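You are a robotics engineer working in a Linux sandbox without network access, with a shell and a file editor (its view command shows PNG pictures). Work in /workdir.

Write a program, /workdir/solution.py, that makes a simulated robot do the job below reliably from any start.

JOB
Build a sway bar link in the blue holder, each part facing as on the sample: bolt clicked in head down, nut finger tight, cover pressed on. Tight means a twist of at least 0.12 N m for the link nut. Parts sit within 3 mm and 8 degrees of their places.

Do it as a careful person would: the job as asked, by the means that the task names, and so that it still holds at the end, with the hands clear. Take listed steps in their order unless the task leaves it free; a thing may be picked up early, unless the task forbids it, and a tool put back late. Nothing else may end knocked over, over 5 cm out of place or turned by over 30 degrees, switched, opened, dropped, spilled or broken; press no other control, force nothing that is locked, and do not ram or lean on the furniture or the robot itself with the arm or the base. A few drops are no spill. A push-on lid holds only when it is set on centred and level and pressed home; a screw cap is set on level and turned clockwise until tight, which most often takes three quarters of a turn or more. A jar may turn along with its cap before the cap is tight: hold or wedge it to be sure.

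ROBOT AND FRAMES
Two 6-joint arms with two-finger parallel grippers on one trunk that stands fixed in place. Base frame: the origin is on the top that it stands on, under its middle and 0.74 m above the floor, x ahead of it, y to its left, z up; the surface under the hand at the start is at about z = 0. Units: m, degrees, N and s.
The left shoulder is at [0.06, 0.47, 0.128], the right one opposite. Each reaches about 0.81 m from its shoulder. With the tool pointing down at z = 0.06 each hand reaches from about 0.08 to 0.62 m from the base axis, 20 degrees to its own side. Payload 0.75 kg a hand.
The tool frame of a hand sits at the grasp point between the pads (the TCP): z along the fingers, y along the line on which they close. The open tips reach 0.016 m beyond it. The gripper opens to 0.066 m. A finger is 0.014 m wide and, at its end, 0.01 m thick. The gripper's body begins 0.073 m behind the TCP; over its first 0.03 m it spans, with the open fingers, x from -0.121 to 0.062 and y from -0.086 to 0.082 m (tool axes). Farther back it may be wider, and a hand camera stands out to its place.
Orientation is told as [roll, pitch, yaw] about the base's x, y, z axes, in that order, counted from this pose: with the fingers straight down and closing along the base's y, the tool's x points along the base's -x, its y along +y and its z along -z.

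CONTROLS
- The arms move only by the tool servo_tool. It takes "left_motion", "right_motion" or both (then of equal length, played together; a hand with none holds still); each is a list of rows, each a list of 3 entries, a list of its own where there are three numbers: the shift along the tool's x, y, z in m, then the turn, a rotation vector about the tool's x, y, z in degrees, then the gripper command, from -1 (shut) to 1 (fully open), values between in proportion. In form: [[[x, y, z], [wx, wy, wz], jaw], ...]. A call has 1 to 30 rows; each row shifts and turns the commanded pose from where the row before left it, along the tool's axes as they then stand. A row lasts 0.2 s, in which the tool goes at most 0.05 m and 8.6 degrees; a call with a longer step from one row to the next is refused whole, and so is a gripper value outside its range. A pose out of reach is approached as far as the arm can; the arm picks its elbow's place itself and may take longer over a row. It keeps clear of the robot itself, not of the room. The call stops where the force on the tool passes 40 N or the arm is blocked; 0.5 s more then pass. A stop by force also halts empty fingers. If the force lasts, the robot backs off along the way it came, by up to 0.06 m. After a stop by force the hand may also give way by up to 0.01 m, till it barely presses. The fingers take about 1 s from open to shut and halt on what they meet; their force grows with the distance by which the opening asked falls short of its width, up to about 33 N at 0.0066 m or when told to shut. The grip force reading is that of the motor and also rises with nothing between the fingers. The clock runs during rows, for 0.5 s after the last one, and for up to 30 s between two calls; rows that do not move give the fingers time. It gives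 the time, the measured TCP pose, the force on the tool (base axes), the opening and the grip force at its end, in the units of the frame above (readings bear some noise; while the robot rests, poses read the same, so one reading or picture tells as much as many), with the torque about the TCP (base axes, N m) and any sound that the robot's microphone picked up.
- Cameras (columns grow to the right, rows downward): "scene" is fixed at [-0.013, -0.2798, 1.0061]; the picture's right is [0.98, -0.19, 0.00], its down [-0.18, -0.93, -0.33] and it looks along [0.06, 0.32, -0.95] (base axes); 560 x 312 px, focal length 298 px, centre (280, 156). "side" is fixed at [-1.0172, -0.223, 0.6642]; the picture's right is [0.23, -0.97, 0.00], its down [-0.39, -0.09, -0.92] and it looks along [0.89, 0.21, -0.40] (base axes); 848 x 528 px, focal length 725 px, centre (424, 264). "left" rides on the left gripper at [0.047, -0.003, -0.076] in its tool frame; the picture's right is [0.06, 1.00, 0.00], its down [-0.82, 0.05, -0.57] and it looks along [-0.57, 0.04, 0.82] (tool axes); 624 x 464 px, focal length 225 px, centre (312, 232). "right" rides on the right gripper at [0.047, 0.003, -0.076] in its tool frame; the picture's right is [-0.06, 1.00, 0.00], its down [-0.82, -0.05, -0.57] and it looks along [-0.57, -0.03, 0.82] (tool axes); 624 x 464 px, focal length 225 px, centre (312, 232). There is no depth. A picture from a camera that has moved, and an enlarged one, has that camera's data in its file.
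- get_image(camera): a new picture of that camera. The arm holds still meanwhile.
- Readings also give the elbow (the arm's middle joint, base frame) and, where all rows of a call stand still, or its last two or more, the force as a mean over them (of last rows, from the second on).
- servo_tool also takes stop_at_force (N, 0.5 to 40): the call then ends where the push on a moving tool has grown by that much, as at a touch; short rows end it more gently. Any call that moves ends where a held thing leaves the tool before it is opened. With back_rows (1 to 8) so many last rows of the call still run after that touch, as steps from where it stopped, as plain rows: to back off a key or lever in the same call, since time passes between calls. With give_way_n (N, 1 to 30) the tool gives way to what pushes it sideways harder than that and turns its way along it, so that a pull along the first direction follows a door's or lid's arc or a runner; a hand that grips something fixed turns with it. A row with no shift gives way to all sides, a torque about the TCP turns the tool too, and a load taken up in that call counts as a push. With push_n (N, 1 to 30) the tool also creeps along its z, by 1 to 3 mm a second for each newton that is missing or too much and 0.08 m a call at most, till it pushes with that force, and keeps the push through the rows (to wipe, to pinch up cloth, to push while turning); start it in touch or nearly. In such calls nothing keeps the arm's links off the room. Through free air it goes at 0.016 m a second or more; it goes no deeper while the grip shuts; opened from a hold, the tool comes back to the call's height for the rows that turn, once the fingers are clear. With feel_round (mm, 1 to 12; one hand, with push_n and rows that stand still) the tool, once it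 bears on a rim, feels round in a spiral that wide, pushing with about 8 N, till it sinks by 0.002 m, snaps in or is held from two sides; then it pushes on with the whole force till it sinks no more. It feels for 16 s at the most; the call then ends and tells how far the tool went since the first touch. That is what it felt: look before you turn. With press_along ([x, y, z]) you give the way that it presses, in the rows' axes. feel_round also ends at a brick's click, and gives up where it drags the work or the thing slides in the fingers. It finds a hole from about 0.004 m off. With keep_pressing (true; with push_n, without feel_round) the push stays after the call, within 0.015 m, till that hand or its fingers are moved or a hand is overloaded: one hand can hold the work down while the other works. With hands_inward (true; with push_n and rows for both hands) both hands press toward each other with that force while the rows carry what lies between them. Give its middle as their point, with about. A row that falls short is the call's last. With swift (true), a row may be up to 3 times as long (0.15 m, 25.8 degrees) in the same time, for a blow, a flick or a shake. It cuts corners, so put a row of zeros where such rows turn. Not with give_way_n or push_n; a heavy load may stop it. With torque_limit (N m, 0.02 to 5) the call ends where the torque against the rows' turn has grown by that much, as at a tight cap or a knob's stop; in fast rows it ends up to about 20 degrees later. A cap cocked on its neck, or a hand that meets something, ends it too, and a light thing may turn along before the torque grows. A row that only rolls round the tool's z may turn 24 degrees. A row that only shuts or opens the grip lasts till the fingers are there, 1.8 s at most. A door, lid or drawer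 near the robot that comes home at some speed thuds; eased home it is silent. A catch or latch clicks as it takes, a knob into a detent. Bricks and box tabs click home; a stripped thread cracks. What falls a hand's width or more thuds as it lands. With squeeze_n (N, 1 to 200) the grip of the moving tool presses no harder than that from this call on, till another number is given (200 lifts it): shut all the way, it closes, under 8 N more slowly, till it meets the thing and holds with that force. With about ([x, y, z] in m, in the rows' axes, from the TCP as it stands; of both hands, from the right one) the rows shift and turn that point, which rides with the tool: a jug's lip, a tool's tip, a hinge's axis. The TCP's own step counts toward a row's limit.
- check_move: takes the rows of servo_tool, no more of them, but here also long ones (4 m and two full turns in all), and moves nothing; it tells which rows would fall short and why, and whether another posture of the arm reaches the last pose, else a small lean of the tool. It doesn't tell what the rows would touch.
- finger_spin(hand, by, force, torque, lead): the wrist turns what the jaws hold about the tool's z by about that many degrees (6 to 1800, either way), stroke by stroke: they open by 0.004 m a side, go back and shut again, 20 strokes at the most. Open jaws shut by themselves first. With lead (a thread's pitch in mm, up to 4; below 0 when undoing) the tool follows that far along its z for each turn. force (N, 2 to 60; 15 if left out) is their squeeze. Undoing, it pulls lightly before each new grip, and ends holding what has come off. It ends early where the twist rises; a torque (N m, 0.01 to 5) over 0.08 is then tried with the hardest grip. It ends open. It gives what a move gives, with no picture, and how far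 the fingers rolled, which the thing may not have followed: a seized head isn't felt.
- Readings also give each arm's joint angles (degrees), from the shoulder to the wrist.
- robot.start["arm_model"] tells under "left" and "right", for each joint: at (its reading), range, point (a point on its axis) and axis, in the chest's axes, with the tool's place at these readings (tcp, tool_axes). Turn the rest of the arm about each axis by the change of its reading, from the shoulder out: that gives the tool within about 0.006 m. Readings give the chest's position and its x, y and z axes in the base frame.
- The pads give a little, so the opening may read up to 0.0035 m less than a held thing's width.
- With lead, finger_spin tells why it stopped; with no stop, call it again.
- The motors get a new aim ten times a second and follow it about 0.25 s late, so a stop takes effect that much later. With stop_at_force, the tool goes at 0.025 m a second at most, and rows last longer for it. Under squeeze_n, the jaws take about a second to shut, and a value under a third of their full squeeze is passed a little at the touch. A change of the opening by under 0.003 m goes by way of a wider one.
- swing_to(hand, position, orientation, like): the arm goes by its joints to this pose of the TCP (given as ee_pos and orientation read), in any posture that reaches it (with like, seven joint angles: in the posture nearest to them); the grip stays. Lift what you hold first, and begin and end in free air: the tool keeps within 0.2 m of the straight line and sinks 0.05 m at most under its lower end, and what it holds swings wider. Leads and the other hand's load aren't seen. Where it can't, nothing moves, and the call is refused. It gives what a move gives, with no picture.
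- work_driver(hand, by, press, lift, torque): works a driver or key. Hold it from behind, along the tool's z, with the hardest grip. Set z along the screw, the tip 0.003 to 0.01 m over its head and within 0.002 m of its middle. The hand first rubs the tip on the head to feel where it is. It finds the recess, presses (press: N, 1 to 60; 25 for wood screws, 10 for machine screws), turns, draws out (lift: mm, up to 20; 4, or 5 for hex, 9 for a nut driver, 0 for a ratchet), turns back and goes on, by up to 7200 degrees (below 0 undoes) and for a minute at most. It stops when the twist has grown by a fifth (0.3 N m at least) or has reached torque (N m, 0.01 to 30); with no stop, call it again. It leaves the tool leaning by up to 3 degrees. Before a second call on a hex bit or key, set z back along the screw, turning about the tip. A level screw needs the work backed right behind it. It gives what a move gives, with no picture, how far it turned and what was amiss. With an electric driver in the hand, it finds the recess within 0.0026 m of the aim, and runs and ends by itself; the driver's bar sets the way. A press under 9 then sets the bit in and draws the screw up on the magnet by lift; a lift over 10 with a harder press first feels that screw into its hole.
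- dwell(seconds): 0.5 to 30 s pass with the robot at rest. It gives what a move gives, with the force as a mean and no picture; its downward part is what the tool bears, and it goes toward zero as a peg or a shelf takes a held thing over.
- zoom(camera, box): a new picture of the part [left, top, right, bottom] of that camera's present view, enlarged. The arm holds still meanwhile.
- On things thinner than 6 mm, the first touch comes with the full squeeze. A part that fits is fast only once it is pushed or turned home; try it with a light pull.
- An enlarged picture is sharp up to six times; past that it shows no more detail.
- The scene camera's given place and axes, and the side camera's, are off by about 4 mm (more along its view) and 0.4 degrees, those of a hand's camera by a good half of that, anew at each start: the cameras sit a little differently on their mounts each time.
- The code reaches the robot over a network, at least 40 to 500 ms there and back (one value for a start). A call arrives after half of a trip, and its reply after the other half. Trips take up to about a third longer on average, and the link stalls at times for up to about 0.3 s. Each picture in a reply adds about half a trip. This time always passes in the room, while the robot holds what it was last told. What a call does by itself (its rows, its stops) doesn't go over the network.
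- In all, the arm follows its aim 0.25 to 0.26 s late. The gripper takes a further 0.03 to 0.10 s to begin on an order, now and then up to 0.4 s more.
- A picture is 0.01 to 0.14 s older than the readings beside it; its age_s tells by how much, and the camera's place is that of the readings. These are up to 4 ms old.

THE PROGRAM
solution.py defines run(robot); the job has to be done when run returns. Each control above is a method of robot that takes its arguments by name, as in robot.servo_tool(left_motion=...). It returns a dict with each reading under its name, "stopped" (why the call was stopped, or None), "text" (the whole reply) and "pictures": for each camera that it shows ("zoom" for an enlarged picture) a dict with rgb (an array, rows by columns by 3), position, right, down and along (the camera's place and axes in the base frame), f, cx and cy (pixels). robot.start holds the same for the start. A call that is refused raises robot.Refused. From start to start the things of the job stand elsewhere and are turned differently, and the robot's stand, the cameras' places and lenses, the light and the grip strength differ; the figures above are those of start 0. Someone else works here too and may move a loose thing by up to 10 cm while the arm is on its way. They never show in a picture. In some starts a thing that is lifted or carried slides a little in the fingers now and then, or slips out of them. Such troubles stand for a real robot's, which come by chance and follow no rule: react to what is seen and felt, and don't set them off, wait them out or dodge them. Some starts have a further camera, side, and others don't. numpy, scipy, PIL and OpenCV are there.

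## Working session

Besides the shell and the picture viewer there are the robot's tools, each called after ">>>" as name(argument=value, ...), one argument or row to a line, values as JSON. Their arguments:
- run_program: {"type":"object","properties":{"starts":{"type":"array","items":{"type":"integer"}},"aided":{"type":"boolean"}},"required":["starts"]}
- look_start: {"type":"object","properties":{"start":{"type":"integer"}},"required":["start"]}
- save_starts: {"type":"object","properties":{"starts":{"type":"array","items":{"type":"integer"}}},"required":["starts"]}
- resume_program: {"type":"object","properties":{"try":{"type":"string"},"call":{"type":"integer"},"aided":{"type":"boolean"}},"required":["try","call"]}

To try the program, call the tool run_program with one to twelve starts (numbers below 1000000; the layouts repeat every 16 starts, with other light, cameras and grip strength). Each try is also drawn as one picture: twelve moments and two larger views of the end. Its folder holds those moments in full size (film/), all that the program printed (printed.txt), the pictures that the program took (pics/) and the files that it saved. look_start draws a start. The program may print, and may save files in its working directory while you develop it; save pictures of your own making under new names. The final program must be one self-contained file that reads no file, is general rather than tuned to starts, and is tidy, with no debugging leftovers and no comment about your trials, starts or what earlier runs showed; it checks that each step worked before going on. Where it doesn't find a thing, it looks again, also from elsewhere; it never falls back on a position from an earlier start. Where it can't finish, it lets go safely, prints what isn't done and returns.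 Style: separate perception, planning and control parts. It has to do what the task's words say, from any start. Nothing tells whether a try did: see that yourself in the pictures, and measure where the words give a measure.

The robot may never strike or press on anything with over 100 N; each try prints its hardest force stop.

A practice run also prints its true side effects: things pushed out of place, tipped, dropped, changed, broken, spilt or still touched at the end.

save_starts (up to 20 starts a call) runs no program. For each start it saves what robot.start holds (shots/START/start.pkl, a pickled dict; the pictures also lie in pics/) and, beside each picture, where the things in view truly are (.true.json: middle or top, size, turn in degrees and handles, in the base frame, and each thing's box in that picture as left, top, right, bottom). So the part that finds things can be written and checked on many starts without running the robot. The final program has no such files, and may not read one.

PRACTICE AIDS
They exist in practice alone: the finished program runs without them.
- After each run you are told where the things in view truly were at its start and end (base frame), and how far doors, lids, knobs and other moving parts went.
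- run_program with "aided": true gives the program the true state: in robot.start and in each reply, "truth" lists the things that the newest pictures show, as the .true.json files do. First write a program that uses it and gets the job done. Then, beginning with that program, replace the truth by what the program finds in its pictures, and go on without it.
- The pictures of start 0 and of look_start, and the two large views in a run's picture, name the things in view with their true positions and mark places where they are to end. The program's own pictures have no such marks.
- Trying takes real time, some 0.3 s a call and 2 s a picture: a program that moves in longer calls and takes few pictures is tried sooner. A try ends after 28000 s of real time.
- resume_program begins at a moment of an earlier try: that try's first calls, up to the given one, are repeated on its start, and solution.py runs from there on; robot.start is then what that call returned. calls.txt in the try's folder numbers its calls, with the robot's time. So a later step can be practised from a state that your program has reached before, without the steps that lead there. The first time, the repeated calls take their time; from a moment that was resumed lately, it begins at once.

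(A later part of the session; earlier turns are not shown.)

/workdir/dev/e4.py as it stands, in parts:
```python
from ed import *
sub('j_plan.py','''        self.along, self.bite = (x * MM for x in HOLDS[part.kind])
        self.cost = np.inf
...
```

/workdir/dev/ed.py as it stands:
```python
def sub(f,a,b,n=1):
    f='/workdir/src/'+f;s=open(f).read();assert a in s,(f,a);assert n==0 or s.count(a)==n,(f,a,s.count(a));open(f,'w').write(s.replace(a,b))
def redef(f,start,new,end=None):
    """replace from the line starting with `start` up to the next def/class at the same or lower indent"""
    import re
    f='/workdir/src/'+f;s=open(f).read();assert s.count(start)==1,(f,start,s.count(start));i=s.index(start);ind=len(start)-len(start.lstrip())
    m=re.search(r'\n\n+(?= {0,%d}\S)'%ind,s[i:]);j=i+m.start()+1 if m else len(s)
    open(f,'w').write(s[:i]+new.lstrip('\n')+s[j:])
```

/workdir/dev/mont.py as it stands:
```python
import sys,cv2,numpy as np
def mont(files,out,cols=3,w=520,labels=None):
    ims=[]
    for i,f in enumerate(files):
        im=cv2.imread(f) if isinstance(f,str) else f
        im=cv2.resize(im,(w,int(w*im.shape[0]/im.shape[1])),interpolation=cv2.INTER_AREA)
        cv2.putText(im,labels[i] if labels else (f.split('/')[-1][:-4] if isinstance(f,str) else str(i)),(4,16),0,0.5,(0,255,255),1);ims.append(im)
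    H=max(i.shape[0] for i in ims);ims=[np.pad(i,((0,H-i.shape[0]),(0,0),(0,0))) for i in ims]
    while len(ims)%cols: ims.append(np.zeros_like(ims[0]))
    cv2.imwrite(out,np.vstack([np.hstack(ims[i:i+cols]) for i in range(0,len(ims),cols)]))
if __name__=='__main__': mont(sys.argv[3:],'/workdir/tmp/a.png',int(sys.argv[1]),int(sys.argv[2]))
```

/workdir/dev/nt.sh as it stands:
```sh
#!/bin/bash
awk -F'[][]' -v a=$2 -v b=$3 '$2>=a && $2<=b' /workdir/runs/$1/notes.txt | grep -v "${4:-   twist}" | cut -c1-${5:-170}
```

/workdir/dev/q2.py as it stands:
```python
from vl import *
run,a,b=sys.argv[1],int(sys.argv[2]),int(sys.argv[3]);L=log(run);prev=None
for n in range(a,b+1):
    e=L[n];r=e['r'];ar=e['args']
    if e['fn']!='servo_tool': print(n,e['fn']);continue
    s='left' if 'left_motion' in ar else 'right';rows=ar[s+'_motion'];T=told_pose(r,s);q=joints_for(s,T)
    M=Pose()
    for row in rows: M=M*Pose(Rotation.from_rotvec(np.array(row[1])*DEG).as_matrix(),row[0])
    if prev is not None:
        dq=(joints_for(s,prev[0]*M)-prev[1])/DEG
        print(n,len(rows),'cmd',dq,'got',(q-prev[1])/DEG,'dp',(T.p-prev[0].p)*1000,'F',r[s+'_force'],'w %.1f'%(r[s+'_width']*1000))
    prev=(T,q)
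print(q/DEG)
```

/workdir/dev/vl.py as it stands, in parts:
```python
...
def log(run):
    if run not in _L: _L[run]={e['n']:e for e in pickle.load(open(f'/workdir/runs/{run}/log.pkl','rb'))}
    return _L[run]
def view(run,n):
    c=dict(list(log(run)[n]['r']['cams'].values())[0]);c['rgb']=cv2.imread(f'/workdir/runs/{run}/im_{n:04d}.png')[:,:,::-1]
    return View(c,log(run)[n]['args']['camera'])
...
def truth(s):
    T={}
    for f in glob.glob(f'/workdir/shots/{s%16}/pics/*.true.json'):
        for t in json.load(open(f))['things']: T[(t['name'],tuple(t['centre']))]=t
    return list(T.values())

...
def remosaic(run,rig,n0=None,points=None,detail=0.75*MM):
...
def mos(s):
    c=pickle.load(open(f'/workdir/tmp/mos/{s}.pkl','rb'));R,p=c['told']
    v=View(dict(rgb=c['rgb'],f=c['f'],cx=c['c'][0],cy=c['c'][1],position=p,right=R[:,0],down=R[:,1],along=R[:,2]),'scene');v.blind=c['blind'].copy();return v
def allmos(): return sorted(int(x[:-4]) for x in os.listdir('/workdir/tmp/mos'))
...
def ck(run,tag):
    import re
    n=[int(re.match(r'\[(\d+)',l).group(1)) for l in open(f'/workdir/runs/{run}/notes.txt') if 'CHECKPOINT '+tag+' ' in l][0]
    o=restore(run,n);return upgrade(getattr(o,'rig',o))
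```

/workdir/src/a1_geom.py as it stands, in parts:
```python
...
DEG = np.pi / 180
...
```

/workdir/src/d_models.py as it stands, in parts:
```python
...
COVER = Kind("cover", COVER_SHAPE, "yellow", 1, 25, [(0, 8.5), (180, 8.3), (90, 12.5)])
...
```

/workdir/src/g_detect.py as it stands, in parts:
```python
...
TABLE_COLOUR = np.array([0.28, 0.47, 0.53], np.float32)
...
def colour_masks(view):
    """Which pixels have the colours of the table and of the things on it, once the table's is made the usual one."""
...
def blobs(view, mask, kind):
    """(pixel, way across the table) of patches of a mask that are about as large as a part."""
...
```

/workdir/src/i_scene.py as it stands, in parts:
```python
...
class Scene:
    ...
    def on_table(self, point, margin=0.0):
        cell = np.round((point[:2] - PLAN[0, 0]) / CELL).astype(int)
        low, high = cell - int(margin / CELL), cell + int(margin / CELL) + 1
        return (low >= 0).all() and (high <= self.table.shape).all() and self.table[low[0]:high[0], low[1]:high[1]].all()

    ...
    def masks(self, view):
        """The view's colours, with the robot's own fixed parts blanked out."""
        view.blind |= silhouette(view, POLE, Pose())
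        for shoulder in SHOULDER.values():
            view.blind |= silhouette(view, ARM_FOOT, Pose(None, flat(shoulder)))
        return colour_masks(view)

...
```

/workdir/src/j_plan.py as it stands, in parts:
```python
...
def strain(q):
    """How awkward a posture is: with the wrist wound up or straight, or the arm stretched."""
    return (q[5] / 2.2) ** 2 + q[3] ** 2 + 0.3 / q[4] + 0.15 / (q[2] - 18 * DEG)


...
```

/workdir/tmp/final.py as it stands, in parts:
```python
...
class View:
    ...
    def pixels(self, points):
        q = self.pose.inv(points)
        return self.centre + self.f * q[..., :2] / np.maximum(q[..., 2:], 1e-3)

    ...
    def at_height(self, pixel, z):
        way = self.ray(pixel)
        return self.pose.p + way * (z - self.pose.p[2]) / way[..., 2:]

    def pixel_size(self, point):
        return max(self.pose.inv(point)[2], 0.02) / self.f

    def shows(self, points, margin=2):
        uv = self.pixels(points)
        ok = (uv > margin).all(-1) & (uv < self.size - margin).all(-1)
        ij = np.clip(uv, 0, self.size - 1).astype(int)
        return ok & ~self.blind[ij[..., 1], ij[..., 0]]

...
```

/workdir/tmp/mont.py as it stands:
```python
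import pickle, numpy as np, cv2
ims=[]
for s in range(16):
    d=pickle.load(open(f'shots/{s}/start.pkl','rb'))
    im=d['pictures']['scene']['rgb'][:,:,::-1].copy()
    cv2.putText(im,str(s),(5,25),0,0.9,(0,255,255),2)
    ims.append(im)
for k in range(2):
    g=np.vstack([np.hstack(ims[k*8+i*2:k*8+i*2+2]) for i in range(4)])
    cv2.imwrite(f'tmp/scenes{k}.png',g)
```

```bash
cd /workdir/dev; sed -n '/def screens/,$p' ../src/i_scene.py; sed -n '/^def find_parts/,$p;' ../src/g_detect.py | head -5; grep -n "^def \|^[A-Z_]* = " ../src/g_detect.py | cut -c1-140; ./nt.sh 057_start161 10 70 'fixture\|tips' 130 | head -30; ./nt.sh 057_start161 740 800 'twist' 130 | head -30
```

```text
    def screens(self, part):
        """The tall blocks near a part that may hide it."""
        return [block for block in self.blocks([part]) if block.name not in (*FLOORS, "peg")
                and norm(flat(block.pose.p - part.pose.p)) < 0.15]

    def hiders(self, point, but=()):
        return [hidden_by(part.kind.shape, part.pose) for part in self.stack + self.parts
                if part not in but and norm(flat(part.pose.p - point)) < 0.12]

    def failed_looks(self, part):
        """The ways from which such a part was not found at this place."""
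        return [eye - place for kind, place, eye in self.mirages if kind is part.kind and norm(place - part.pose.p) < 0.015]

    def masks(self, view):
        """The view's colours, with the robot's own fixed parts blanked out."""
        view.blind |= silhouette(view, POLE, Pose())
        for shoulder in SHOULDER.values():
            view.blind |= silhouette(view, ARM_FOOT, Pose(None, flat(shoulder)))
        return colour_masks(view)

    def note_fixtures(self, view):
        masks = self.masks(view)
        fits = find_boards(view, masks) if not self.fixtures >= {"bolt board", "nut board"} else {}
        if "holder" not in self.fixtures:
            fits["holder"] = find_holder(view, masks)
        for name, fit in fits.items():
            if fit and fit.score > 0.33 and name not in self.fixtures:
                self.calibration.place_landmark(name, fit.pose)
                if self.calibration.learn(view, fit, name):
                    self.fixtures.add(name)

    def follow_boards(self, view):
        """Find the boards again if they have been moved."""
        masks = self.masks(view)
        for name in self.fixtures - {"holder"}:
            shape, pose = self.stocked(name), self.fixture(name)
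            score = fit_edges(view, shape, pose, spread(1.5 * MM, 0.3 * DEG), (2.5, 1.5, 1.2)).score
            if score < 0.4:
                slabs = [slab * Pose(rot_z(turn)) for slab in find_slabs(view, masks) for turn in (0, np.pi)]
                fits = [fit_flat(view, shape, slab) for slab in slabs if norm(slab.p - pose.p) < 0.13]
                fit = best_of(fits) if fits else Fit(view, pose)
                note('board', name, score, fit.score, fit.pose.p - pose.p)
                if fit.score > max(0.45, score + 0.15):
                    self.calibration.place_landmark(name, fit.pose)
                    self.calibration.learn(view, fit, name)

    def note_surroundings(self, view):
        masks = self.masks(view)
        seen = cv2.findNonZero((self.table | find_table(view, masks)).astype(np.uint8))
        if seen is not None:
            self.table = cv2.fillConvexPoly(np.zeros(self.table.shape, np.uint8), cv2.convexHull(seen), 1) > 0
        sample = find_sample(view, masks, [self.fixture(name) for name in self.fixtures - {"holder"}])
        if sample is not None and (self.sample is None or view.source == "scene"):
            self.sample = sample
        for pose, half in find_clutter(view, masks, self.table):
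            known = [box for box in self.clutter if norm(box[0].p - pose.p) < 0.03]
            if self.floor(pose.p) == 0 and all(norm(half) > 0.9 * norm(box[1]) for box in known):
                self.clutter = [box for box in self.clutter if not any(box is k for k in known)] + [(pose, half)]

    def expect_pegged_parts(self):
        """Put the parts that are still on their pegs where their boards are now believed to be."""
        self.parts = [part for part in self.parts if part.peg is None]
        for name in self.fixtures:
            for k, (kind, place) in enumerate(PEGGED[name]):
                if (name, k) not in self.emptied:
                    self.parts.append(Part(kind, self.fixture(name) * place, 1.5 * MM, (name, k)))

    def note_layout(self, view):
        self.note_fixtures(view)
        self.note_surroundings(view)
        self.expect_pegged_parts()

    def unknown(self):
        """The names of the things that have not been found."""
        return ([name for name in FIXTURES if name not in self.fixtures] + ["sample"] * (self.sample is None)
                + [kind.name for kind in KINDS if self.lacks(kind)])

    def forget(self, part):
        self.parts.remove(part)
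        self.emptied.add(part.peg)

    def note_parts(self, view, kinds=KINDS):
        """Bring the list of waiting parts up to date with a view."""
        masks = self.masks(view)
        background = masks["table"] | masks["wood"] | masks["blue"]
        taken = np.zeros_like(view.blind) if self.sample is None else silhouette(view, SAMPLE_BULK, self.sample)
        if "holder" in self.fixtures:
            taken |= silhouette(view, HOLDER_STUDS, self.fixture("holder"))
        for part in self.stack:
            taken |= silhouette(view, part.kind.shape, part.pose)
        taken = cv2.dilate(taken.astype(np.uint8), disc(3)) > 0
        for kind in kinds:
            plain = kind in (BUSHING, COVER, SPACER)
            for part in self.waiting(kind) if plain else []:
                outline = silhouette(view, kind.shape, part.pose)
                if outline.any() and view.shows(part.pose.p, 8) and background[outline].mean() > 0.8:
                    self.forget(part)
            if plain or self.lacks(kind):
                self.note_kind(view, masks[kind.colour] & ~taken, kind)

    def likely_poses(self, view, kind, pixel, way):
        pegs = [self.fixture(name) * place for name in self.fixtures for own, place in PEGGED[name] if own is kind]
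        pegs = [pose for pose in pegs if norm(view.at_height(pixel, pose.p[2]) - pose.p) < 5 * MM]
        return pegs + resting_poses(view, kind, pixel, self.floor, way)

    def study(self, view, part):
        """Fit a part in a close view, whichever way it lies."""
        kind, expected = part.kind, view.pixels(part.pose.p)
        hiders = self.hiders(part.pose.p, [part])
        found = blobs(view, colour_masks(view)[kind.colour], kind)
        pixel, way = min(found, key=lambda blob: norm(blob[0] - expected), default=(expected, None))
        poses = self.likely_poses(view, kind, pixel, way) + slide_to_edges(view, kind.shape, part.pose, 8 * MM, hiders)
        return best_fit(view, kind, poses, hiders, height=6 * MM)

    def guesses(self, view, mask, kind):
        """Rough poses for each spot of a view that may be a part, with a test of how well a fitted pose matches it."""
        def match(pose):
            return colour_match(view, mask, kind.shape, pose)
        for pixel, way in blobs(view, mask, kind):
            poses = self.likely_poses(view, kind, pixel, way)
            if max(map(match, poses[:2])) > 0.25:
                yield poses, match
        for pixel, contrast in dark_bores(view) if kind is SPACER else []:
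            top = view.at_height(pixel, 2 * kind.half + self.floor(view.at_height(pixel, 2 * kind.half + 4 * MM)))
            yield [Pose(None, top - kind.half * UP)], lambda pose, contrast=contrast: 0.4 + contrast

    def explains(self, view, kind, point):
        """Whether a known part lies on the line of sight to a point."""
        return any(norm(np.cross(part.pose.p - point, unit(point - view.pose.p))) < (5 if part.kind is kind else 10) * MM
                   for part in self.parts if part.kind is kind or not self.is_doubtful(part))

    def note_kind(self, view, mask, kind):
        solid, found = [block for block in self.fixed_blocks() if block.name not in FIXTURES], []
        for poses, match in self.guesses(view, mask, kind):
            if self.on_table(poses[0].p) and not self.explains(view, kind, poses[0].p):
                fit = best_fit(view, kind, poses, height=2 * MM)
                note('   seen', kind.name, fit.pose.p * 1000, fit.pose.axis, round(fit.score, 2), round(match(fit.pose), 2))
                free = min(block.distance(fit.pose(np.outer([-0.7, 0, 0.7], kind.half * UP))).min() for block in solid) > 0
                if free and fit.score > 0.25 and match(fit.pose) > 0.4 and fit.score + match(fit.pose) > 0.85:
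                    doubted = 0.4 * len(self.failed_looks(Part(kind, fit.pose, 0.0)))
                    found.append((fit.score + match(fit.pose) - doubted, fit.pose))
        for _, pose in sorted(found, key=lambda x: -x[0])[:kind.count]:
            near = [part for part in self.parts if norm(part.pose.p - pose.p) < 0.8 * kind.width]
            if not any(part.kind is kind and norm(part.pose.p - pose.p) < 4 * MM for part in near):
                for part in near:
                    if part.kind is kind or self.lacks(kind) and self.is_doubtful(part):
                        self.forget(part)
                if kind is not SPACER or self.lacks(kind):
                    self.parts.append(Part(kind, pose, 3 * MM))
7:TABLE_COLOUR = np.array([0.28, 0.47, 0.53], np.float32)
8:CELL = 2 * MM
9:PLAN = np.stack(np.meshgrid(np.arange(-0.25, 0.45, CELL), np.arange(-0.45, 0.45, CELL), indexing="ij"), -1)
12:def disc(radius):
16:def silhouette(view, shape, pose):
26:def colour_masks(view):
45:def colour_match(view, mask, shape, pose):
53:def from_above(view, layer, z, plan=PLAN):
59:def best_slabs(own, table, shape, count):
80:def fit_flat(view, shape, pose, reach=8 * MM):
87:def fit_fixture(view, bare, stocked, pose, doubt, hiders=()):
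105:def find_holder(view, masks):
110:def find_slabs(view, masks):
114:def find_boards(view, masks):
133:def find_sample(view, masks, boards):
152:def find_table(view, masks):
157:def find_clutter(view, masks, table):
170:def blobs(view, mask, kind):
189:def dark_bores(view):
200:def resting_poses(view, kind, pixel, floor, way=None):
216:def spins(shape, pose):
221:def fit_held(view, shape, pose, hiders=()):
227:def fit_swivelled(view, kind, pose, pivot, hiders=()):
236:def fit_head(view, pose, reach):
254:def best_fit(view, kind, poses, hiders=(), height=4 * MM, tilt=12 * DEG):
266:def settled(view, kind, fit, hiders=()):
[12] sample 0.8970082 2.0614543 [-0.08  0.09] [-0.09  0.09  0.01] 0.6357075127179669 0.5578086050489406
[46] sample 0.89658797 2.046052 [-0.07  0.09] [-0.08  0.09  0.  ] 89.2652511394395 0.5530204118828245
[46]    seen bushing [ 15.81 305.93   9.25] [ 0.03 -0.01  1.  ] 0.64 0.88
[46]    seen bushing [  -5.26 -220.32    9.27] [ 0.05  0.04 -1.  ] 0.65 0.85
[46]    seen spacer [-71.16 211.98  27.3 ] [-0.    0.03  1.  ] 0.44 0.24
[46]    seen spacer [158.59 -88.71  27.26] [0.   0.01 1.  ] 0.66 0.54
[46]    seen spacer [-52.64  37.66   7.49] [0.94 0.33 0.03] 0.13 0.52
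[46]    seen spacer [-67.42 214.27  27.4 ] [0.14 0.06 0.99] 0.51 0.91
[46]    seen spacer [  11.57 -200.65   27.29] [-0.22 -0.06  0.97] 0.34 0.81
[46]    seen spacer [ 93.27 226.69  36.8 ] [0.1  0.07 0.99] 0.49 0.66
[46]    seen spacer [158.58 -88.77  27.1 ] [0.   0.01 1.  ] 0.66 1.17
[46] search ['cover'] -0.02 0.17
[52] sample 0.8894413 1.6251366 [-0.08  0.1 ] [-0.08  0.09  0.01] -0.32401542851457205 0.6123380069894261
[52] search ['cover'] 0.2 0.3
[57] search ['cover'] 0.22 0.08
[62] search ['cover'] 0.22 -0.1
[69] search ['cover'] 0.2 -0.3
[756] stroke False 158.1668662087815 [ 0.84 -0.08 -1.77] [138.24  -2.49 179.49] [ 0.2  -0.04  0.06] 0.0159
[761] sight 0.55 320 [-1.08  0.3   0.75 -0.12  1.58 -0.41] [137.16  -2.19 180.24]
[762] settled 1 [-0.08  0.15 -0.83] 0.12 [1.09 0.42 1.03] drift [ 0.    0.    0.    0.   -0.01 -0.12] [ 0.06 -0.03 -0.02  0.02  0.
[763] gripped 16.6 -140.01725302168066
[782] stroke True 165.26667130879179 [ 0.65  0.51 -1.96] [137.81  -1.68 178.28] [-0.25  0.06  0.31] 0.0182
[787] sight 0.73 190 [  0.08   0.18   1.58   0.14   0.2  -10.98] [138.02  -0.72 178.88]
[787] CHECKPOINT step 11 t=1172
[787] TROUBLE no cover is found
[798] sample 0.891549 2.1333942 [-0.07  0.09] [-0.08  0.09  0.01] -0.07266214275567144 0.5742176138306286
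[798]    seen spacer [96.28 15.62  7.62] [-0.02  1.   -0.05] 0.21 0.16
[798]    seen spacer [-49.53  36.71  27.61] [ 0.08 -0.06  0.99] 0.16 0.51
[798]    seen spacer [-67.21 213.97  27.4 ] [0.14 0.06 0.99] 0.52 0.9
[798]    seen spacer [ 30.04 223.9   36.82] [0.16 0.07 0.98] 0.53 0.63
[798]    seen spacer [ 95.49 225.23  36.66] [0.17 0.02 0.98] 0.55 0.66
[798]    seen spacer [ 98.13 165.84  36.44] [ 0.17 -0.04  0.98] 0.43 0.62
[798]    seen spacer [156.38 229.7   36.38] [0.05 0.06 1.  ] 0.45 0.68
[798]    seen spacer [160.69 170.46  36.63] [ 0.01 -0.03  1.  ] 0.46 0.74
[798]    seen spacer [ 243.34 -141.51   36.43] [ 0.11 -0.04  0.99] 0.31 0.61
[798] search ['cover'] -0.02 0.17
```

```bash
cd /workdir/dev; sed -n '7,52p;152,215p;254,275p' ../src/g_detect.py; grep -n "Kind(" ../src/*.py; cat > t13.py <<'EOF'
from vl import *
run='057_start161';rig=ck(run,'step 11');S=rig.scene;L=log(run)
n0=min(n for n,e in L.items() if n>787 and e['fn']=='get_image')
v=remosaic(run,rig,n0);m=S.masks(v);p=np.array([0.23,0.051,0.009]);u=v.pixels(p).astype(int);print(u,S.on_table(p))
c=v.rgb[u[1]-60:u[1]+60,u[0]-60:u[0]+60];k=m[COVER.colour][u[1]-60:u[1]+60,u[0]-60:u[0]+60]
print(v.rgb[u[1]-3:u[1]+3,u[0]-8:u[0]-2].mean((0,1)),[(b[0].round(),v.at_height(b[0],0.009)) for b in blobs(v,m['yellow'],COVER)])
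a=np.hstack([c[:,:,::-1],np.dstack([k*255]*3).astype(np.uint8)]);a=cv2.resize(a,None,fx=3,fy=3)
b=cv2.resize(v.rgb[:,:,::-1],(720,int(720*v.rgb.shape[0]/v.rgb.shape[1])))
cv2.imwrite('/workdir/tmp/a.png',np.vstack([a,b]))
EOF
python3 t13.py
```

```text
TABLE_COLOUR = np.array([0.28, 0.47, 0.53], np.float32)
CELL = 2 * MM
PLAN = np.stack(np.meshgrid(np.arange(-0.25, 0.45, CELL), np.arange(-0.45, 0.45, CELL), indexing="ij"), -1)


def disc(radius):
    return cv2.getStructuringElement(cv2.MORPH_ELLIPSE, (2 * int(max(radius, 1)) + 1,) * 2)


def silhouette(view, shape, pose):
    mask = np.zeros(view.blind.shape, np.uint8)
    for solid in shape.solids:
        points = pose(solid.edges(pose.inv(view.pose.p), 10 * MM)[0])
        points = points[view.pose.inv(points)[:, 2] > 0.03]
        if len(points) > 2:
            cv2.fillConvexPoly(mask, cv2.convexHull(np.clip(view.pixels(points), -2e4, 2e4).astype(np.int32)), 1)
    return mask > 0


def colour_masks(view):
    """Which pixels have the colours of the table and of the things on it, once the table's is made the usual one."""
    smooth = cv2.GaussianBlur(view.rgb.astype(np.float32), (0, 0), 0.7)
    red, green, blue = cv2.split(smooth)
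    teal = (green > 1.15 * red + 3) & (blue > 1.1 * red + 3) & (blue < 1.33 * green) & ~view.blind
    table = np.median(smooth[teal], axis=0) if teal.sum() > 500 else 255 * TABLE_COLOUR
    hue, strength, value = cv2.split(cv2.cvtColor(smooth * (TABLE_COLOUR / table), cv2.COLOR_RGB2HSV))
    masks = {"table": (np.abs(hue - 193) < 11) & (strength > 0.3) & (value > 0.2),
             "blue": (hue > 205) & (hue < 238) & (strength > 0.26) & (value > 0.3),
             "wood": (hue > 26) & (hue < 46) & (strength > 0.27) & (strength < 0.6),
             "red": ((hue < 15) | (hue > 340)) & (strength > 0.45) & (value > 0.12),
             "yellow": (hue < 70) & ((hue > 42) & (strength > 0.6) | (hue > 47) & (strength > 0.4)) & (value > 0.45),
             "gold": (hue < 85) & ((hue > 45) & (strength > 0.33) | (hue > 35) & (strength > 0.56)),
             "black": (value < 0.35) & ((strength < 0.33) | (value < 0.2)),
             "steel": (strength < 0.22) & (value > 0.3),
             "pale": (strength < 0.3) & (value > 0.6)}
    return {name: mask & ~view.blind for name, mask in masks.items()}


def colour_match(view, mask, shape, pose):
    """How well a mask fills a shape's outline and leaves the border around it empty, 1 at best."""
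    inside = silhouette(view, shape, pose)
    border = (cv2.dilate(inside.astype(np.uint8), disc(4 * MM / view.pixel_size(pose.p))) > 0) & ~inside & ~view.blind
    inside &= ~view.blind
    return float(mask[inside].mean() - 0.7 * mask[border].mean()) if inside.any() and border.any() else 0.0


def find_table(view, masks):
    """Cells of the plan that the view shows to be the table's top."""
    return cv2.morphologyEx((from_above(view, masks["table"], 0) > 0.5).astype(np.uint8), cv2.MORPH_OPEN, disc(3)) > 0


def find_clutter(view, masks, table):
    """Boxes around pale things on the table that have no part in the job, such as the sign."""
    pale = ((from_above(view, masks["pale"], 0.02) > 0.5) & table).astype(np.uint8)
    pale = cv2.morphologyEx(cv2.morphologyEx(pale, cv2.MORPH_CLOSE, disc(4)), cv2.MORPH_OPEN, disc(5))
    boxes = []
    for outline in cv2.findContours(pale, cv2.RETR_EXTERNAL, cv2.CHAIN_APPROX_SIMPLE)[0]:
        middle, size, turn = cv2.minAreaRect(outline[:, 0, ::-1].astype(np.float32))
        middle = PLAN[0, 0] + np.array(middle) * CELL
        if norm(middle) > 0.08 and max(size) * CELL > 0.05:
            boxes.append((Pose(rot_z(turn * DEG), np.r_[middle, 0.024]), np.r_[np.array(size) * CELL / 2 + 3 * MM, 0.024]))
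    return boxes


def blobs(view, mask, kind):
    """(pixel, way across the table) of patches of a mask that are about as large as a part."""
    ground = view.at_height(view.size / 2, 0) if view.ray(view.size / 2)[2] < -0.3 else view.pose(0.3 * UP)
    scale = view.pixel_size(ground)
    mask = cv2.morphologyEx(mask.astype(np.uint8), cv2.MORPH_CLOSE, disc(1.5 * MM / scale))
    if kind is SPACER:
        mask &= 1 - cv2.dilate(cv2.morphologyEx(mask, cv2.MORPH_OPEN, disc(0.018 / scale)), disc(2 * MM / scale))
    mask = cv2.morphologyEx(mask, cv2.MORPH_OPEN, disc((3 if kind is SPACER else 0.7) * MM / scale))
    found = []
    for outline in cv2.findContours(mask, cv2.RETR_EXTERNAL, cv2.CHAIN_APPROX_SIMPLE)[0]:
        middle, size, turn = cv2.minAreaRect(outline)
        point = view.at_height(middle, 0.015)
        extent = np.array(size) * view.pixel_size(point)
        if view.ray(middle)[2] < -0.2 and 0.45 * kind.width < extent.min() and extent.max() < 1.6 * kind.shape.size:
            along = heading(turn * DEG + (size[1] > size[0]) * np.pi / 2)[:2]
            found.append((np.array(middle) + 0.5, unit(view.at_height(middle + 3 * along, 0.015) - point)))
    return found


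def dark_bores(view):
    """(pixel, contrast) of round black spots within a lighter rim, as the mouth of a standing spacer is."""
    plan = cv2.resize(PLAN, None, fx=2, fy=2)
    value = from_above(view, np.where(view.blind, 0, view.rgb.max(2) + 12.0), 2 * SPACER.half, plan)
    core, light = cv2.dilate(value, disc(3)), cv2.dilate(value, disc(1))
    rim = np.min([np.roll(light, np.round(7 * heading(a)[:2]).astype(int), (0, 1)) for a in np.arange(12) * 30 * DEG], axis=0)
    contrast = (1 - core / np.maximum(rim, 1)) * (cv2.erode(value, disc(8)) > 0)
    spots = np.argwhere((contrast > 0.2) & (contrast == cv2.dilate(contrast, disc(6))))
    return [(view.pixels(np.r_[plan[i, j], 2 * SPACER.half]), float(contrast[i, j])) for i, j in spots]


def resting_poses(view, kind, pixel, floor, way=None):
    """The ways that a part seen at a pixel may lie; floor gives the height of what is under a point."""
    poses = []
    for tilt, height in kind.rests:
        point = view.at_height(pixel, height * MM)
        point = view.at_height(pixel, height * MM + floor(point))
        if tilt % 180 == 0:
            ways = [heading(0)]
        elif way is not None and kind.half > 2 * kind.radius:
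            ways = [way] if kind.two_ended else [way, -way]
        else:
            ways = [heading(a * DEG) for a in range(0, 180 if kind.two_ended else 360, 45)]
        poses += [pose_along(np.cos(tilt * DEG) * UP + np.sin(tilt * DEG) * w, point) for w in ways]
    return [pose * Pose(rot_z(a * DEG)) for pose in poses for a in ((0, 20, 40) if kind is NUT else (0,))]


def best_fit(view, kind, poses, hiders=(), height=4 * MM, tilt=12 * DEG):
    """The best fit of a part from several first guesses."""
    def refine(pose, anchor, scatters):
        prior = spread((0.01, 0.01, height), tilt, 20 * DEG, anchor.axis)
        return fit_edges(view, kind.shape, pose, prior, scatters, hiders, anchor)
    rough = max(3.0, 1.5 * MM / view.pixel_size(poses[0].p))
    first = sorted(((refine(pose, pose, (rough, 0.6 * rough, 2)), pose) for pose in poses), key=lambda x: -x[0].score)
    fits = [refine(fit.pose, anchor, (0.6 * rough, 0.4 * rough + 1, 2, 1.5, 1.2)) for fit, anchor in first[:5]]
    best_fit.all = fits  #D
    return settled(view, kind, best_of(fits), hiders)


def settled(view, kind, fit, hiders=()):
    """A fit of the spacer, which shows few edges, tried again from slightly different poses; any other as it is."""
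    if kind is not SPACER or fit.score < 0.15:
        return fit
    prior = spread((5 * MM, 5 * MM, 1.5 * MM), 4 * DEG, 20 * DEG, fit.pose.axis)
    return shaken(view, kind.shape, fit, prior, 2 * rod_shakes(view, fit.pose), hiders, fit.pose)
../src/d_models.py:50:WASHER = Kind("washer", WASHER_SHAPE, "gold", 4, 32, [(0, 3.5), (180, 3.3)])
../src/d_models.py:51:BUSHING = Kind("bushing", BUSHING_SHAPE, "red", 4, 27, [(0, 10), (180, 10), (90, 13.5), (65, 13), (30, 14), (125, 14)])
../src/d_models.py:52:SPACER = Kind("spacer", SPACER_SHAPE, "black", 1, 15, [(0, 27.5), (90, 7.5)], two_ended=True)
../src/d_models.py:53:COVER = Kind("cover", COVER_SHAPE, "yellow", 1, 25, [(0, 8.5), (180, 8.3), (90, 12.5)])
../src/d_models.py:54:NUT = Kind("nut", NUT_SHAPE, "steel", 1, 17, [(0, 4), (90, 8.5)], two_ended=True)
../src/d_models.py:55:BOLT = Kind("bolt", BOLT_SHAPE, "steel", 1, 10, [(91, 6.5)])
[602 656] True
[231.72 225.22 129.92] [(array([604., 656.]), array([0.23, 0.05, 0.01])), (array([620., 510.]), array([ 0.13, -0.01,  0.01])), (array([602., 470.]), array([ 0.12, -0.05,  0.01])), (array([895., 301.]), array([-0.15,  0.06,  0.01]))]
```

View /workdir/tmp/a.png

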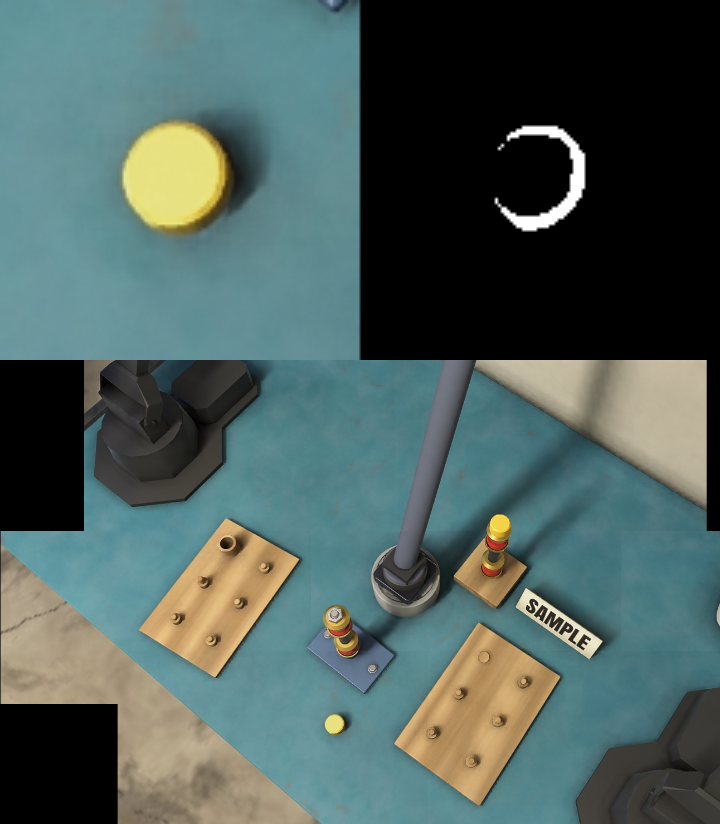

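```bash
cd /workdir/dev; cat > t14.py <<'EOF'
from vl import *
def hsv(view):
    smooth = cv2.GaussianBlur(view.rgb.astype(np.float32), (0, 0), 0.7)
    red, green, blue = cv2.split(smooth)
    teal = (green > 1.15 * red + 3) & (blue > 1.1 * red + 3) & (blue < 1.33 * green) & ~view.blind
    table = np.median(smooth[teal], axis=0)
    return cv2.cvtColor(smooth * (TABLE_COLOUR / table), cv2.COLOR_RGB2HSV),table
R={'cover':[],'sign':[],'bush':[],'wood':[]};tb=[]
for s in allmos():
    v=mos(s);H,t=hsv(v);M=colour_masks(v);tb.append(t)
    for T in truth(s):
        p=np.array(T['centre']);
        if not v.shows(p,40): continue
        u=v.pixels(p).astype(int);r=int(0.02/v.pixel_size(p));h=H[u[1]-r:u[1]+r,u[0]-r:u[0]+r].reshape(-1,3)
        if 'cover' in T['name']:
            h=h[(h[:,0]>46)&(h[:,0]<90)&(h[:,2]>0.55)]
            if len(h)>100: R['cover'].append(np.r_[np.median(h,0),np.percentile(h[:,1],25),s])
        if 'sign' in T['name']:
            h=h[(h[:,0]<120)&(h[:,2]>0.55)]
            if len(h)>100: R['sign'].append(np.r_[np.median(h,0),np.percentile(h[:,1],90),s])
        if 'bushing' in T['name']:
            h=h[((h[:,0]<15)|(h[:,0]>340))&(h[:,2]>0.3)]
            if len(h)>100: R['bush'].append(np.r_[np.median(h,0),np.percentile(h[:,1],25),s])
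        if 'board' in T['name']:
            h=h[(h[:,0]<90)&(h[:,2]>0.4)]
            if len(h)>100: R['wood'].append(np.r_[np.median(h,0),np.percentile(h[:,0],90),s])
for k,x in R.items():
    x=np.array(x);print(k,len(x));print(np.percentile(x[:,:4],[0,5,50,95,100],axis=0))
print(np.percentile(tb,[0,50,100],axis=0))
EOF
python3 t14.py; ./nt.sh 057_start160 372 400 'twist' 150;  ./nt.sh 057_start160 695 720 'twist\|seen spacer' 150; python3 q2.py 057_start160 375 388
```

```text
cover 26
[[47.8   0.51  0.71  0.51]
 [48.45  0.59  0.77  0.58]
 [49.94  0.72  0.91  0.71]
 [60.65  0.79  1.02  0.76]
 [62.07  0.8   1.07  0.77]]
sign 18
[[62.17  0.08  0.7   0.1 ]
 [63.91  0.09  0.7   0.1 ]
 [72.17  0.1   0.78  0.11]
 [91.17  0.12  0.87  0.13]
 [93.41  0.12  0.89  0.13]]
bush 104
[[1.54 0.53 0.48 0.44]
 [1.97 0.57 0.58 0.51]
 [2.99 0.69 0.66 0.65]
 [4.03 0.74 0.74 0.71]
 [5.2  0.77 0.78 0.73]]
wood 37
[[35.59  0.37  0.55 38.23]
 [35.71  0.38  0.58 38.46]
 [39.25  0.41  0.68 40.79]
 [41.53  0.44  0.74 46.73]
 [43.56  0.46  0.76 47.66]]
[[ 59.29  90.36  99.66]
 [ 70.95 106.89 110.87]
 [ 93.18 144.45 155.07]]
[373] refit bushing 0.71 [ 0.28  0.14  0.79 -0.01  0.01 -0.  ] [118.09 144.85  34.97]
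[376] settled 3 [-0.65  0.36 -1.9 ] 0.86 [ 0.27 -0.12 -0.02] drift [ 0.   -0.07  0.05 -0.06 -0.23  0.  ] [-0.03 -0.03 -0.28 -0.02  0.11  0.  ]
[383] BLOCKED 6 [-0.06 -1.9   3.95] drift [ 0.   -0.78  1.31  0.02 -0.81  0.  ] [-0.03 -1.    1.35  0.   -0.98  0.  ]
[384] UNSETTLED [-0.34 -5.9  -4.98] [-0.21  0.21 -0.07] drift [ 0.   -0.39  0.66  0.01 -0.41  0.  ] [-0.03 -0.61  0.69 -0.01 -0.58  0.  ]
[385] gripped 0.0 [6.7  0.03 2.23]
[386] TROUBLE a bushing is not where it was seen
[387] TROUBLE the right arm finds no free way
[388] TROUBLE the right arm finds no free way
[696] stroke True 132.01191718840153 [ 0.27  0.04 -2.  ] [ 69.64 -53.15 179.81] [-0.32 -0.03  0.32] 0.0183
[701] sight 0.72 185 [ -1.16  -0.54   1.59  -0.26   0.44 -21.36] [ 69.92 -52.49 178.89]
[701] CHECKPOINT step 11 t=1238
[703] examined cover [  77.36 -344.33   21.39] [-0.79  0.39 -0.48] -> [  79.1  -341.76    9.73] [0.04 0.14 0.99] [(0.42, 8), (0.27, 120), (0.25, 173),
[703] TROUBLE neither hand can get at a cover
[715] sample 0.9599158 1.1624516 [ 0.29 -0.14] [ 0.29 -0.14  0.  ] -0.18569314529055753 0.5396851206600969
[717] examined cover [  79.1  -341.76    9.73] [0.04 0.14 0.99] -> [  78.05 -344.45   15.19] [-0.  0.  1.] [(0.8, 0), (0.8, 0), (0.39, 177), (0.3, 9),
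[718] barred [  85.68 -348.41   72.74] [  67.84  -31.65  150.81    6.74   70.53 -138.82]
[719] barred [  74.2  -346.16   72.9 ] [ 94.62 -31.63 150.82  -7.36  70.54 143.85]
376 15 cmd [-0.02 -3.43  0.79 -0.1   0.05 -0.02] got [-0.02 -0.07 -0.81 -0.1   1.09  0.  ] dp [ 0.4 -1.   4.9] F [-0.5, 5.6, -5.2] w 40.4
377 14 cmd [ 0.17  4.36  1.79 -0.23 -3.46  0.12] got [ 0.08  1.77  1.12 -0.1  -2.79 -0.03] dp [ -0.1   3.3 -23.9] F [0.6, -0.1, 3.2] w 40.4
378 16 cmd [-0.12 -2.66 -1.22  0.32  0.76 -0.14] got [ 0.09 -0.72  0.28  0.2  -0.46  0.05] dp [-1.4  1.9  6.3] F [2.6, 27.0, -0.7] w 40.4
379 16 cmd [ 0.08  3.12  0.29 -0.57  0.01  0.06] got [-0.    1.51 -1.14 -0.52  0.93  0.08] dp [  1.6  -1.8 -10.1] F [-3.1, -26.4, -1.4] w 40.4
380 16 cmd [-0.   -2.76 -1.04  0.36  0.67  0.08] got [ 0.02 -0.52 -0.93  0.31  0.75 -0.02] dp [-1.1  1.6 10.5] F [0.3, 9.8, -4.6] w 40.4
381 16 cmd [ 0.02  3.4  -0.54 -0.4   0.07 -0.02] got [-0.01  0.29  1.22 -0.3  -1.11  0.03] dp [ 1.1 -1.  -9.5] F [-1.3, -24.2, -0.8] w 40.4
382 16 cmd [-0.02 -3.48  0.82  0.39 -0.22  0.02] got [ 0.02 -0.3  -0.96  0.2   0.76 -0.01] dp [-0.8  1.3  8.3] F [3.6, 30.4, -0.5] w 40.4
383 16 cmd [ 0.01  3.42 -0.68 -0.12  0.5  -0.01] got [-0.02  2.12 -2.62 -0.    1.5  -0.02] dp [ 0.3  0.3 -8.5] F [-2.5, -25.5, -1.8] w 40.4
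384 12 cmd [-0.02  0.18 -2.84 -0.02  1.17 -0.02] got [ 0.04 -0.01 -1.55 -0.1   0.36  0.05] dp [0.3 3.9 8.8] F [1.1, 10.2, 3.3] w 40.4
385 12 cmd [0. 0. 0. 0. 0. 0.] got [ 0.    0.16 -0.   -0.   -0.15  0.  ] dp [ 0.   0.3 -1.6] F [1.1, -2.0, 0.4] w 0.0
386 11 cmd [0. 0. 0. 0. 0. 0.] got [-0.    0.16 -0.26 -0.    0.21 -0.  ] dp [ 0.  -0.1 -0.3] F [0.4, 0.0, 0.5] w 40.7
387 13 cmd [ 0.04  2.25 -4.21 -0.1   2.06  0.06] got [-0.03  1.47 -3.37  0.01  1.6  -0.03] dp [0.6 2.8 2.6] F [-2.0, -19.7, -0.9] w 40.7
388 11 cmd [-0.03 -0.11 -1.86  0.01  0.39 -0.04] got [-0.    0.2  -1.03 -0.1   0.43  0.01] dp [0.5 1.3 3.5] F [1.5, 1.1, -1.0] w 40.7
[83.87 62.17 22.86 -0.03 86.07 -0.42]
```

```bash
cd /workdir/dev; python3 - <<'EOF'
from ed import *
sub('g_detect.py','''             "yellow": (hue < 70) & ((hue > 42) & (strength > 0.6) | (hue > 47) & (strength > 0.4)) & (value > 0.45),''','''             "yellow": (hue < 80) & (value > 0.45) & (strength > np.select([hue > 54, hue > 47, hue > 42], [0.22, 0.4, 0.6], 1)),''')
sub('g_detect.py','''(hue > 340)) & (strength > 0.45) & (value > 0.12),''','''(hue > 340)) & (strength > np.where(value > 0.6, 0.33, 0.45)) & (value > 0.12),''')
sub('j_plan.py','0.15 / (q[2] - 18 * DEG)','0.5 / (q[2] - 21 * DEG) - 0.3')
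EOF
F='twist\|seen spacer\|settled\|sample\|fixture'; ./nt.sh 057_start1012 670 780 "$F" 190; echo; ./nt.sh 057_start1015 930 1000 "$F" 150;  echo; ./nt.sh 057_start1014 960 1075 "$F" 150
```

```text
[670] refit nut 0.46 [ 0.03 -0.19  0.86  0.13  0.14 -0.1 ] [148.43 200.52  21.09]
[676] gripped 16.1 [0.63 0.38 0.92]
[678] DROPPING nut [139.67  96.02 125.11]
[679] HEARD heard: thud
[680] TROUBLE the nut has slipped out of the fingers
[692] search ['nut'] -0.02 0.17
[697] search ['nut'] 0.2 0.3
[702] search ['nut'] 0.22 0.08
[707]    seen nut [174.46  14.03   4.56] [-0.39  0.42  0.82] 0.64 0.54
[709] examined nut [174.46  14.03   4.56] [-0.39  0.42  0.82] -> [174.96  14.12  10.03] [-0.26  0.55  0.8 ] [(0.48, 37), (0.43, 14), (0.42, 14), (0.38, 25), (0.29, 91)]
[709] TAKE nut None left cost 3.9 clearance 4 bite 2.5 axis [-0.38  0.11 -0.92]
[711] refit nut 0.27 [-2.9   2.22  0.79  6.09 -0.37 -1.02] [172.06  16.35  10.82]
[711] TROUBLE a nut is not where it was seen
[722] search ['nut'] -0.02 0.17
[727] search ['nut'] 0.2 0.3
[732] search ['nut'] 0.22 0.08
[737]    seen nut [174.55  14.01   4.69] [-0.4   0.42  0.82] 0.63 0.49
[741] examined nut [174.55  14.01   4.69] [-0.4   0.42  0.82] -> [178.04  30.4    0.68] [ 0.01  1.   -0.03] [(0.25, 88), (0.24, 16), (0.22, 91), (0.26, 92), (0.2, 23)]
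[741] TROUBLE a nut is not where it was seen
[752] search ['nut'] -0.02 0.17
[757] search ['nut'] 0.2 0.3
[762] search ['nut'] 0.22 0.08
[767]    seen nut [174.58  13.88   4.73] [-0.39  0.43  0.81] 0.65 0.54
[772] examined nut [174.58  13.88   4.73] [-0.39  0.43  0.81] -> [171.82  14.08  10.51] [ 0.99 -0.06 -0.09] [(0.26, 94), (0.26, 95), (0.24, 27), (0.24, 31), (0.25, 29)]
[772] TROUBLE a nut is not where it was seen
[773] TROUBLE the right arm finds no free way
[774] TROUBLE the right arm finds no free way
[775] TROUBLE the right arm finds no free way
[776] TROUBLE the right arm finds no free way
[777] TROUBLE the right arm finds no free way
[778] TROUBLE the right arm finds no free way

[937] stroke True 130.81927160735086 [ 0.15  0.47 -1.81] [ 74.67 -47.36 177.8 ] [-0.35 -0.02  0.26] 0.0182
[942] sight 0.71 184 [  0.4    0.23   1.09  -0.39   0.26 -20.31] [ 76.1  -46.14 178.39]
[942] CHECKPOINT step 11 t=1325
[944] examined cover [ 122.8  -150.52    8.42] [-0.09 -0.15  0.98] -> [ 129.63 -146.82    7.31] [-0.01 -0.    1.  ] [(0.76, 0), (0.39, 8), (0.41, 7), 
[944] TAKE cover None right cost 3.3 clearance 7 bite 4.0 axis [-0.2  -0.15 -0.97]
[946] refit cover 0.03 [10.76 -2.66  2.97  0.27 -0.62  0.06] [ 140.39 -149.48   10.27]
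[946] TROUBLE a cover is not where it was seen
[958]    seen cover [ 207.87 -115.63    7.49] [0.01 0.03 1.  ] 0.57 0.9
[960] examined cover [ 207.87 -115.63    7.49] [0.01 0.03 1.  ] -> [ 209.9  -112.94    7.75] [-0. -0.  1.] [(0.8, 0), (0.37, 7), (0.22, 77), (0.21, 17
[960] TAKE cover None right cost 0.7 clearance 7 bite 4.0 axis [ 0.13  0.12 -0.98]
[962] refit cover 0.73 [-0.22 -1.23 -0.19  0.07  0.08  0.  ] [ 209.68 -114.17    7.55]
[964] refit cover 0.73 [ 0.32  0.06  0.51 -0.05 -0.03  0.  ] [ 210.01 -114.11    8.06]
[967] gripped 25.8 [ 0.48  0.08 -1.45]
[969] HEARD heard: pop
[969] DROPPING cover [133.04 -73.6   83.77]
[971] TROUBLE the cover has slipped out of the fingers
[984]    seen cover [131.8  -61.05   8.12] [0.03 0.12 0.99] 0.5 0.84
[986] examined cover [131.8  -61.05   8.12] [0.03 0.12 0.99] -> [132.58 -57.56   6.92] [0. 0. 1.] [(0.76, 0), (0.41, 8), (0.3, 107), (0.42, 8), (0.2, 
[986] TAKE cover None right cost 0.6 clearance 7 bite 4.0 axis [-0.22 -0.14 -0.97]
[988] refit cover 0.85 [-0.41 -2.31  0.23 -0.05 -0.16 -0.  ] [132.17 -59.87   7.15]
[990] refit cover 0.82 [ 0.47  0.02  0.61  0.2  -0.17 -0.  ] [132.64 -59.85   7.75]
[992] gripped 24.3 [-0.39 -0.66 -0.58]
[994] load 0.75 [ 0.29 -0.07 -0.05 -0.2   0.67 -0.06] [ 1.9  -0.07 12.07] [ 14.49  -0.06 -55.43]
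[994] OFFER right cost 1.2 [ 88.16  24.8   61.58  -0.55 108.26  -1.95]
[994] CHECKPOINT held cover t=1428
[998] load 0.76 [-0.05  0.02  0.15  0.03  0.06 -0.03] [ 1.85 -0.06 12.22] [ 14.44  -0.04 -55.45]
[999] sight 0.16 157 [-4.66  2.6   0.72  0.05 -0.06 -0.31] [ 71.04 -43.77 178.02]
[999] TROUBLE the top of the link is not seen
[1000] SET DOWN [200.8    4.88  20.96] axis [-0.04 -0.25 -0.97] tilt 0.40713141603043557

[966] stroke True 107.76645785927215 [-0.68 -0.17 -1.79] [121.16  48.84 177.95] [-0.38  0.03  0.37] 0.018
[971] sight 0.64 182 [-1.31 -0.51  1.41 -0.32 -0.32 10.59] [121.53  47.22 178.71]
[971] CHECKPOINT step 11 t=1450
[975] examined cover [ -19.28 -110.67    8.18] [-0.01  0.02  1.  ] -> [ -20.66 -108.48    7.02] [-0. -0.  1.] [(0.81, 0), (0.42, 7), (0.34, 8), (0.24,
[975] TROUBLE neither hand can get at a cover
[989] examined cover [ -20.66 -108.48    7.02] [-0. -0.  1.] -> [ -20.57 -108.36    7.27] [-0. -0.  1.] [(0.81, 0), (0.42, 7), (0.34, 8), (0.24, 178),
[989] TROUBLE neither hand can get at a cover
[1003] examined cover [ -20.57 -108.36    7.27] [-0. -0.  1.] -> [ -20.39 -108.43    7.17] [-0. -0.  1.] [(0.81, 0), (0.43, 7), (0.34, 8), (0.24, 178)
[1003] TAKE cover None right cost 4.5 clearance 7 bite 4.0 axis [-0.19  0.38 -0.9 ]
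[1005] refit cover 0.83 [-0.85 -0.09  0.39 -0.04  0.06  0.  ] [ -21.23 -108.52    7.56]
[1007] refit cover 0.84 [ 0.35  0.02  0.18  0.06 -0.05 -0.  ] [ -20.89 -108.5     7.74]
[1012] gripped 25.9 [-0.9   0.06 -0.08]
[1014] DROPPING cover [ 38.74 -52.19 118.8 ]
[1016] TROUBLE the cover has slipped out of the fingers
[1029]    seen cover [ 46.79 -76.9    6.86] [ 0.11 -0.25 -0.96] 0.86 0.73
[1031] examined cover [ 46.79 -76.9    6.86] [ 0.11 -0.25 -0.96] -> [ 44.78 -72.85   8.03] [ 0.   -0.08 -1.  ] [(0.41, 176), (0.27, 172), (0.24, 164),
[1031] TAKE cover None right cost 5.0 clearance 4 bite 3.5 axis [ 0.53  0.42 -0.74]
[1033] refit cover 0.63 [ 0.16 -1.11 -0.97  4.65 -0.17  0.1 ] [ 44.94 -73.96   7.06]
[1035] refit cover 0.61 [-0.14 -0.37  0.29 -0.04  0.1   0.  ] [ 44.8  -74.33   7.35]
[1042] BLOCKED 5 [ 1.52 -0.83 -2.85] drift [-0.2   0.89 -0.02  0.17 -0.21 -0.04] [-0.27  1.02  0.08  0.04 -0.26  0.01]
[1043] UNSETTLED [ 1.42 -0.81 -2.93] [-1.06 -0.42  0.57] drift [-0.1   0.45 -0.01  0.08 -0.11 -0.02] [-0.17  0.57  0.09 -0.04 -0.16  0.04]
[1044] gripped 24.1 [-1.93  1.78  2.06]
[1046] load 0.56 [ 0.18 -0.11 -0.57 -1.39 -0.2  -1.19] [ 0.18 -0.11 14.75] [-38.61  -0.17  42.34]
[1046] SET DOWN [310.21  91.93  21.75] axis [ 0.66  0.56 -0.5 ] tilt 77.63887813786108
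[1051] set [1.11 0.28 2.5 ] [0.5 2.7 2.6]
[1058] examined cover [321.11 100.28  16.72] [0.75 0.63 0.22] -> [340.17 111.65  11.11] [-0.  0.  1.] [(0.68, 0), (0.58, 180), (0.34, 83), (0.25, 98),
[1058] TAKE cover None left cost 0.6 clearance 7 bite 4.0 axis [ 0.1  -0.14 -0.98]
[1060] refit cover 0.65 [ 0.01 -0.31  0.25 -0.04  0.05  0.  ] [340.18 111.34  11.36]
[1062] refit cover 0.62 [-0.46  0.46  0.15  0.07 -0.01  0.  ] [339.73 111.8   11.51]
[1065] gripped 24.6 [ 1.08 -0.26  1.08]
[1067] load 0.59 [-0.88  0.01 -0.64 -0.26  0.08  0.03] [ 2.23  0.01 13.14] [-10.21   0.29 -56.38]
[1067] OFFER left cost 1.1 [-81.84   6.26  87.56   0.64  75.93  -1.93]
[1067] CHECKPOINT held cover t=1654
[1070] load 0.6 [-0.   -0.03  0.23 -0.01 -0.05 -0.03] [ 2.23 -0.02 13.36] [-10.16   0.29 -56.39]
[1071] sight 0.66 268 [ -1.    -0.34   1.64  -0.45   0.23 -19.44] [121.84  47.39 178.94]
```

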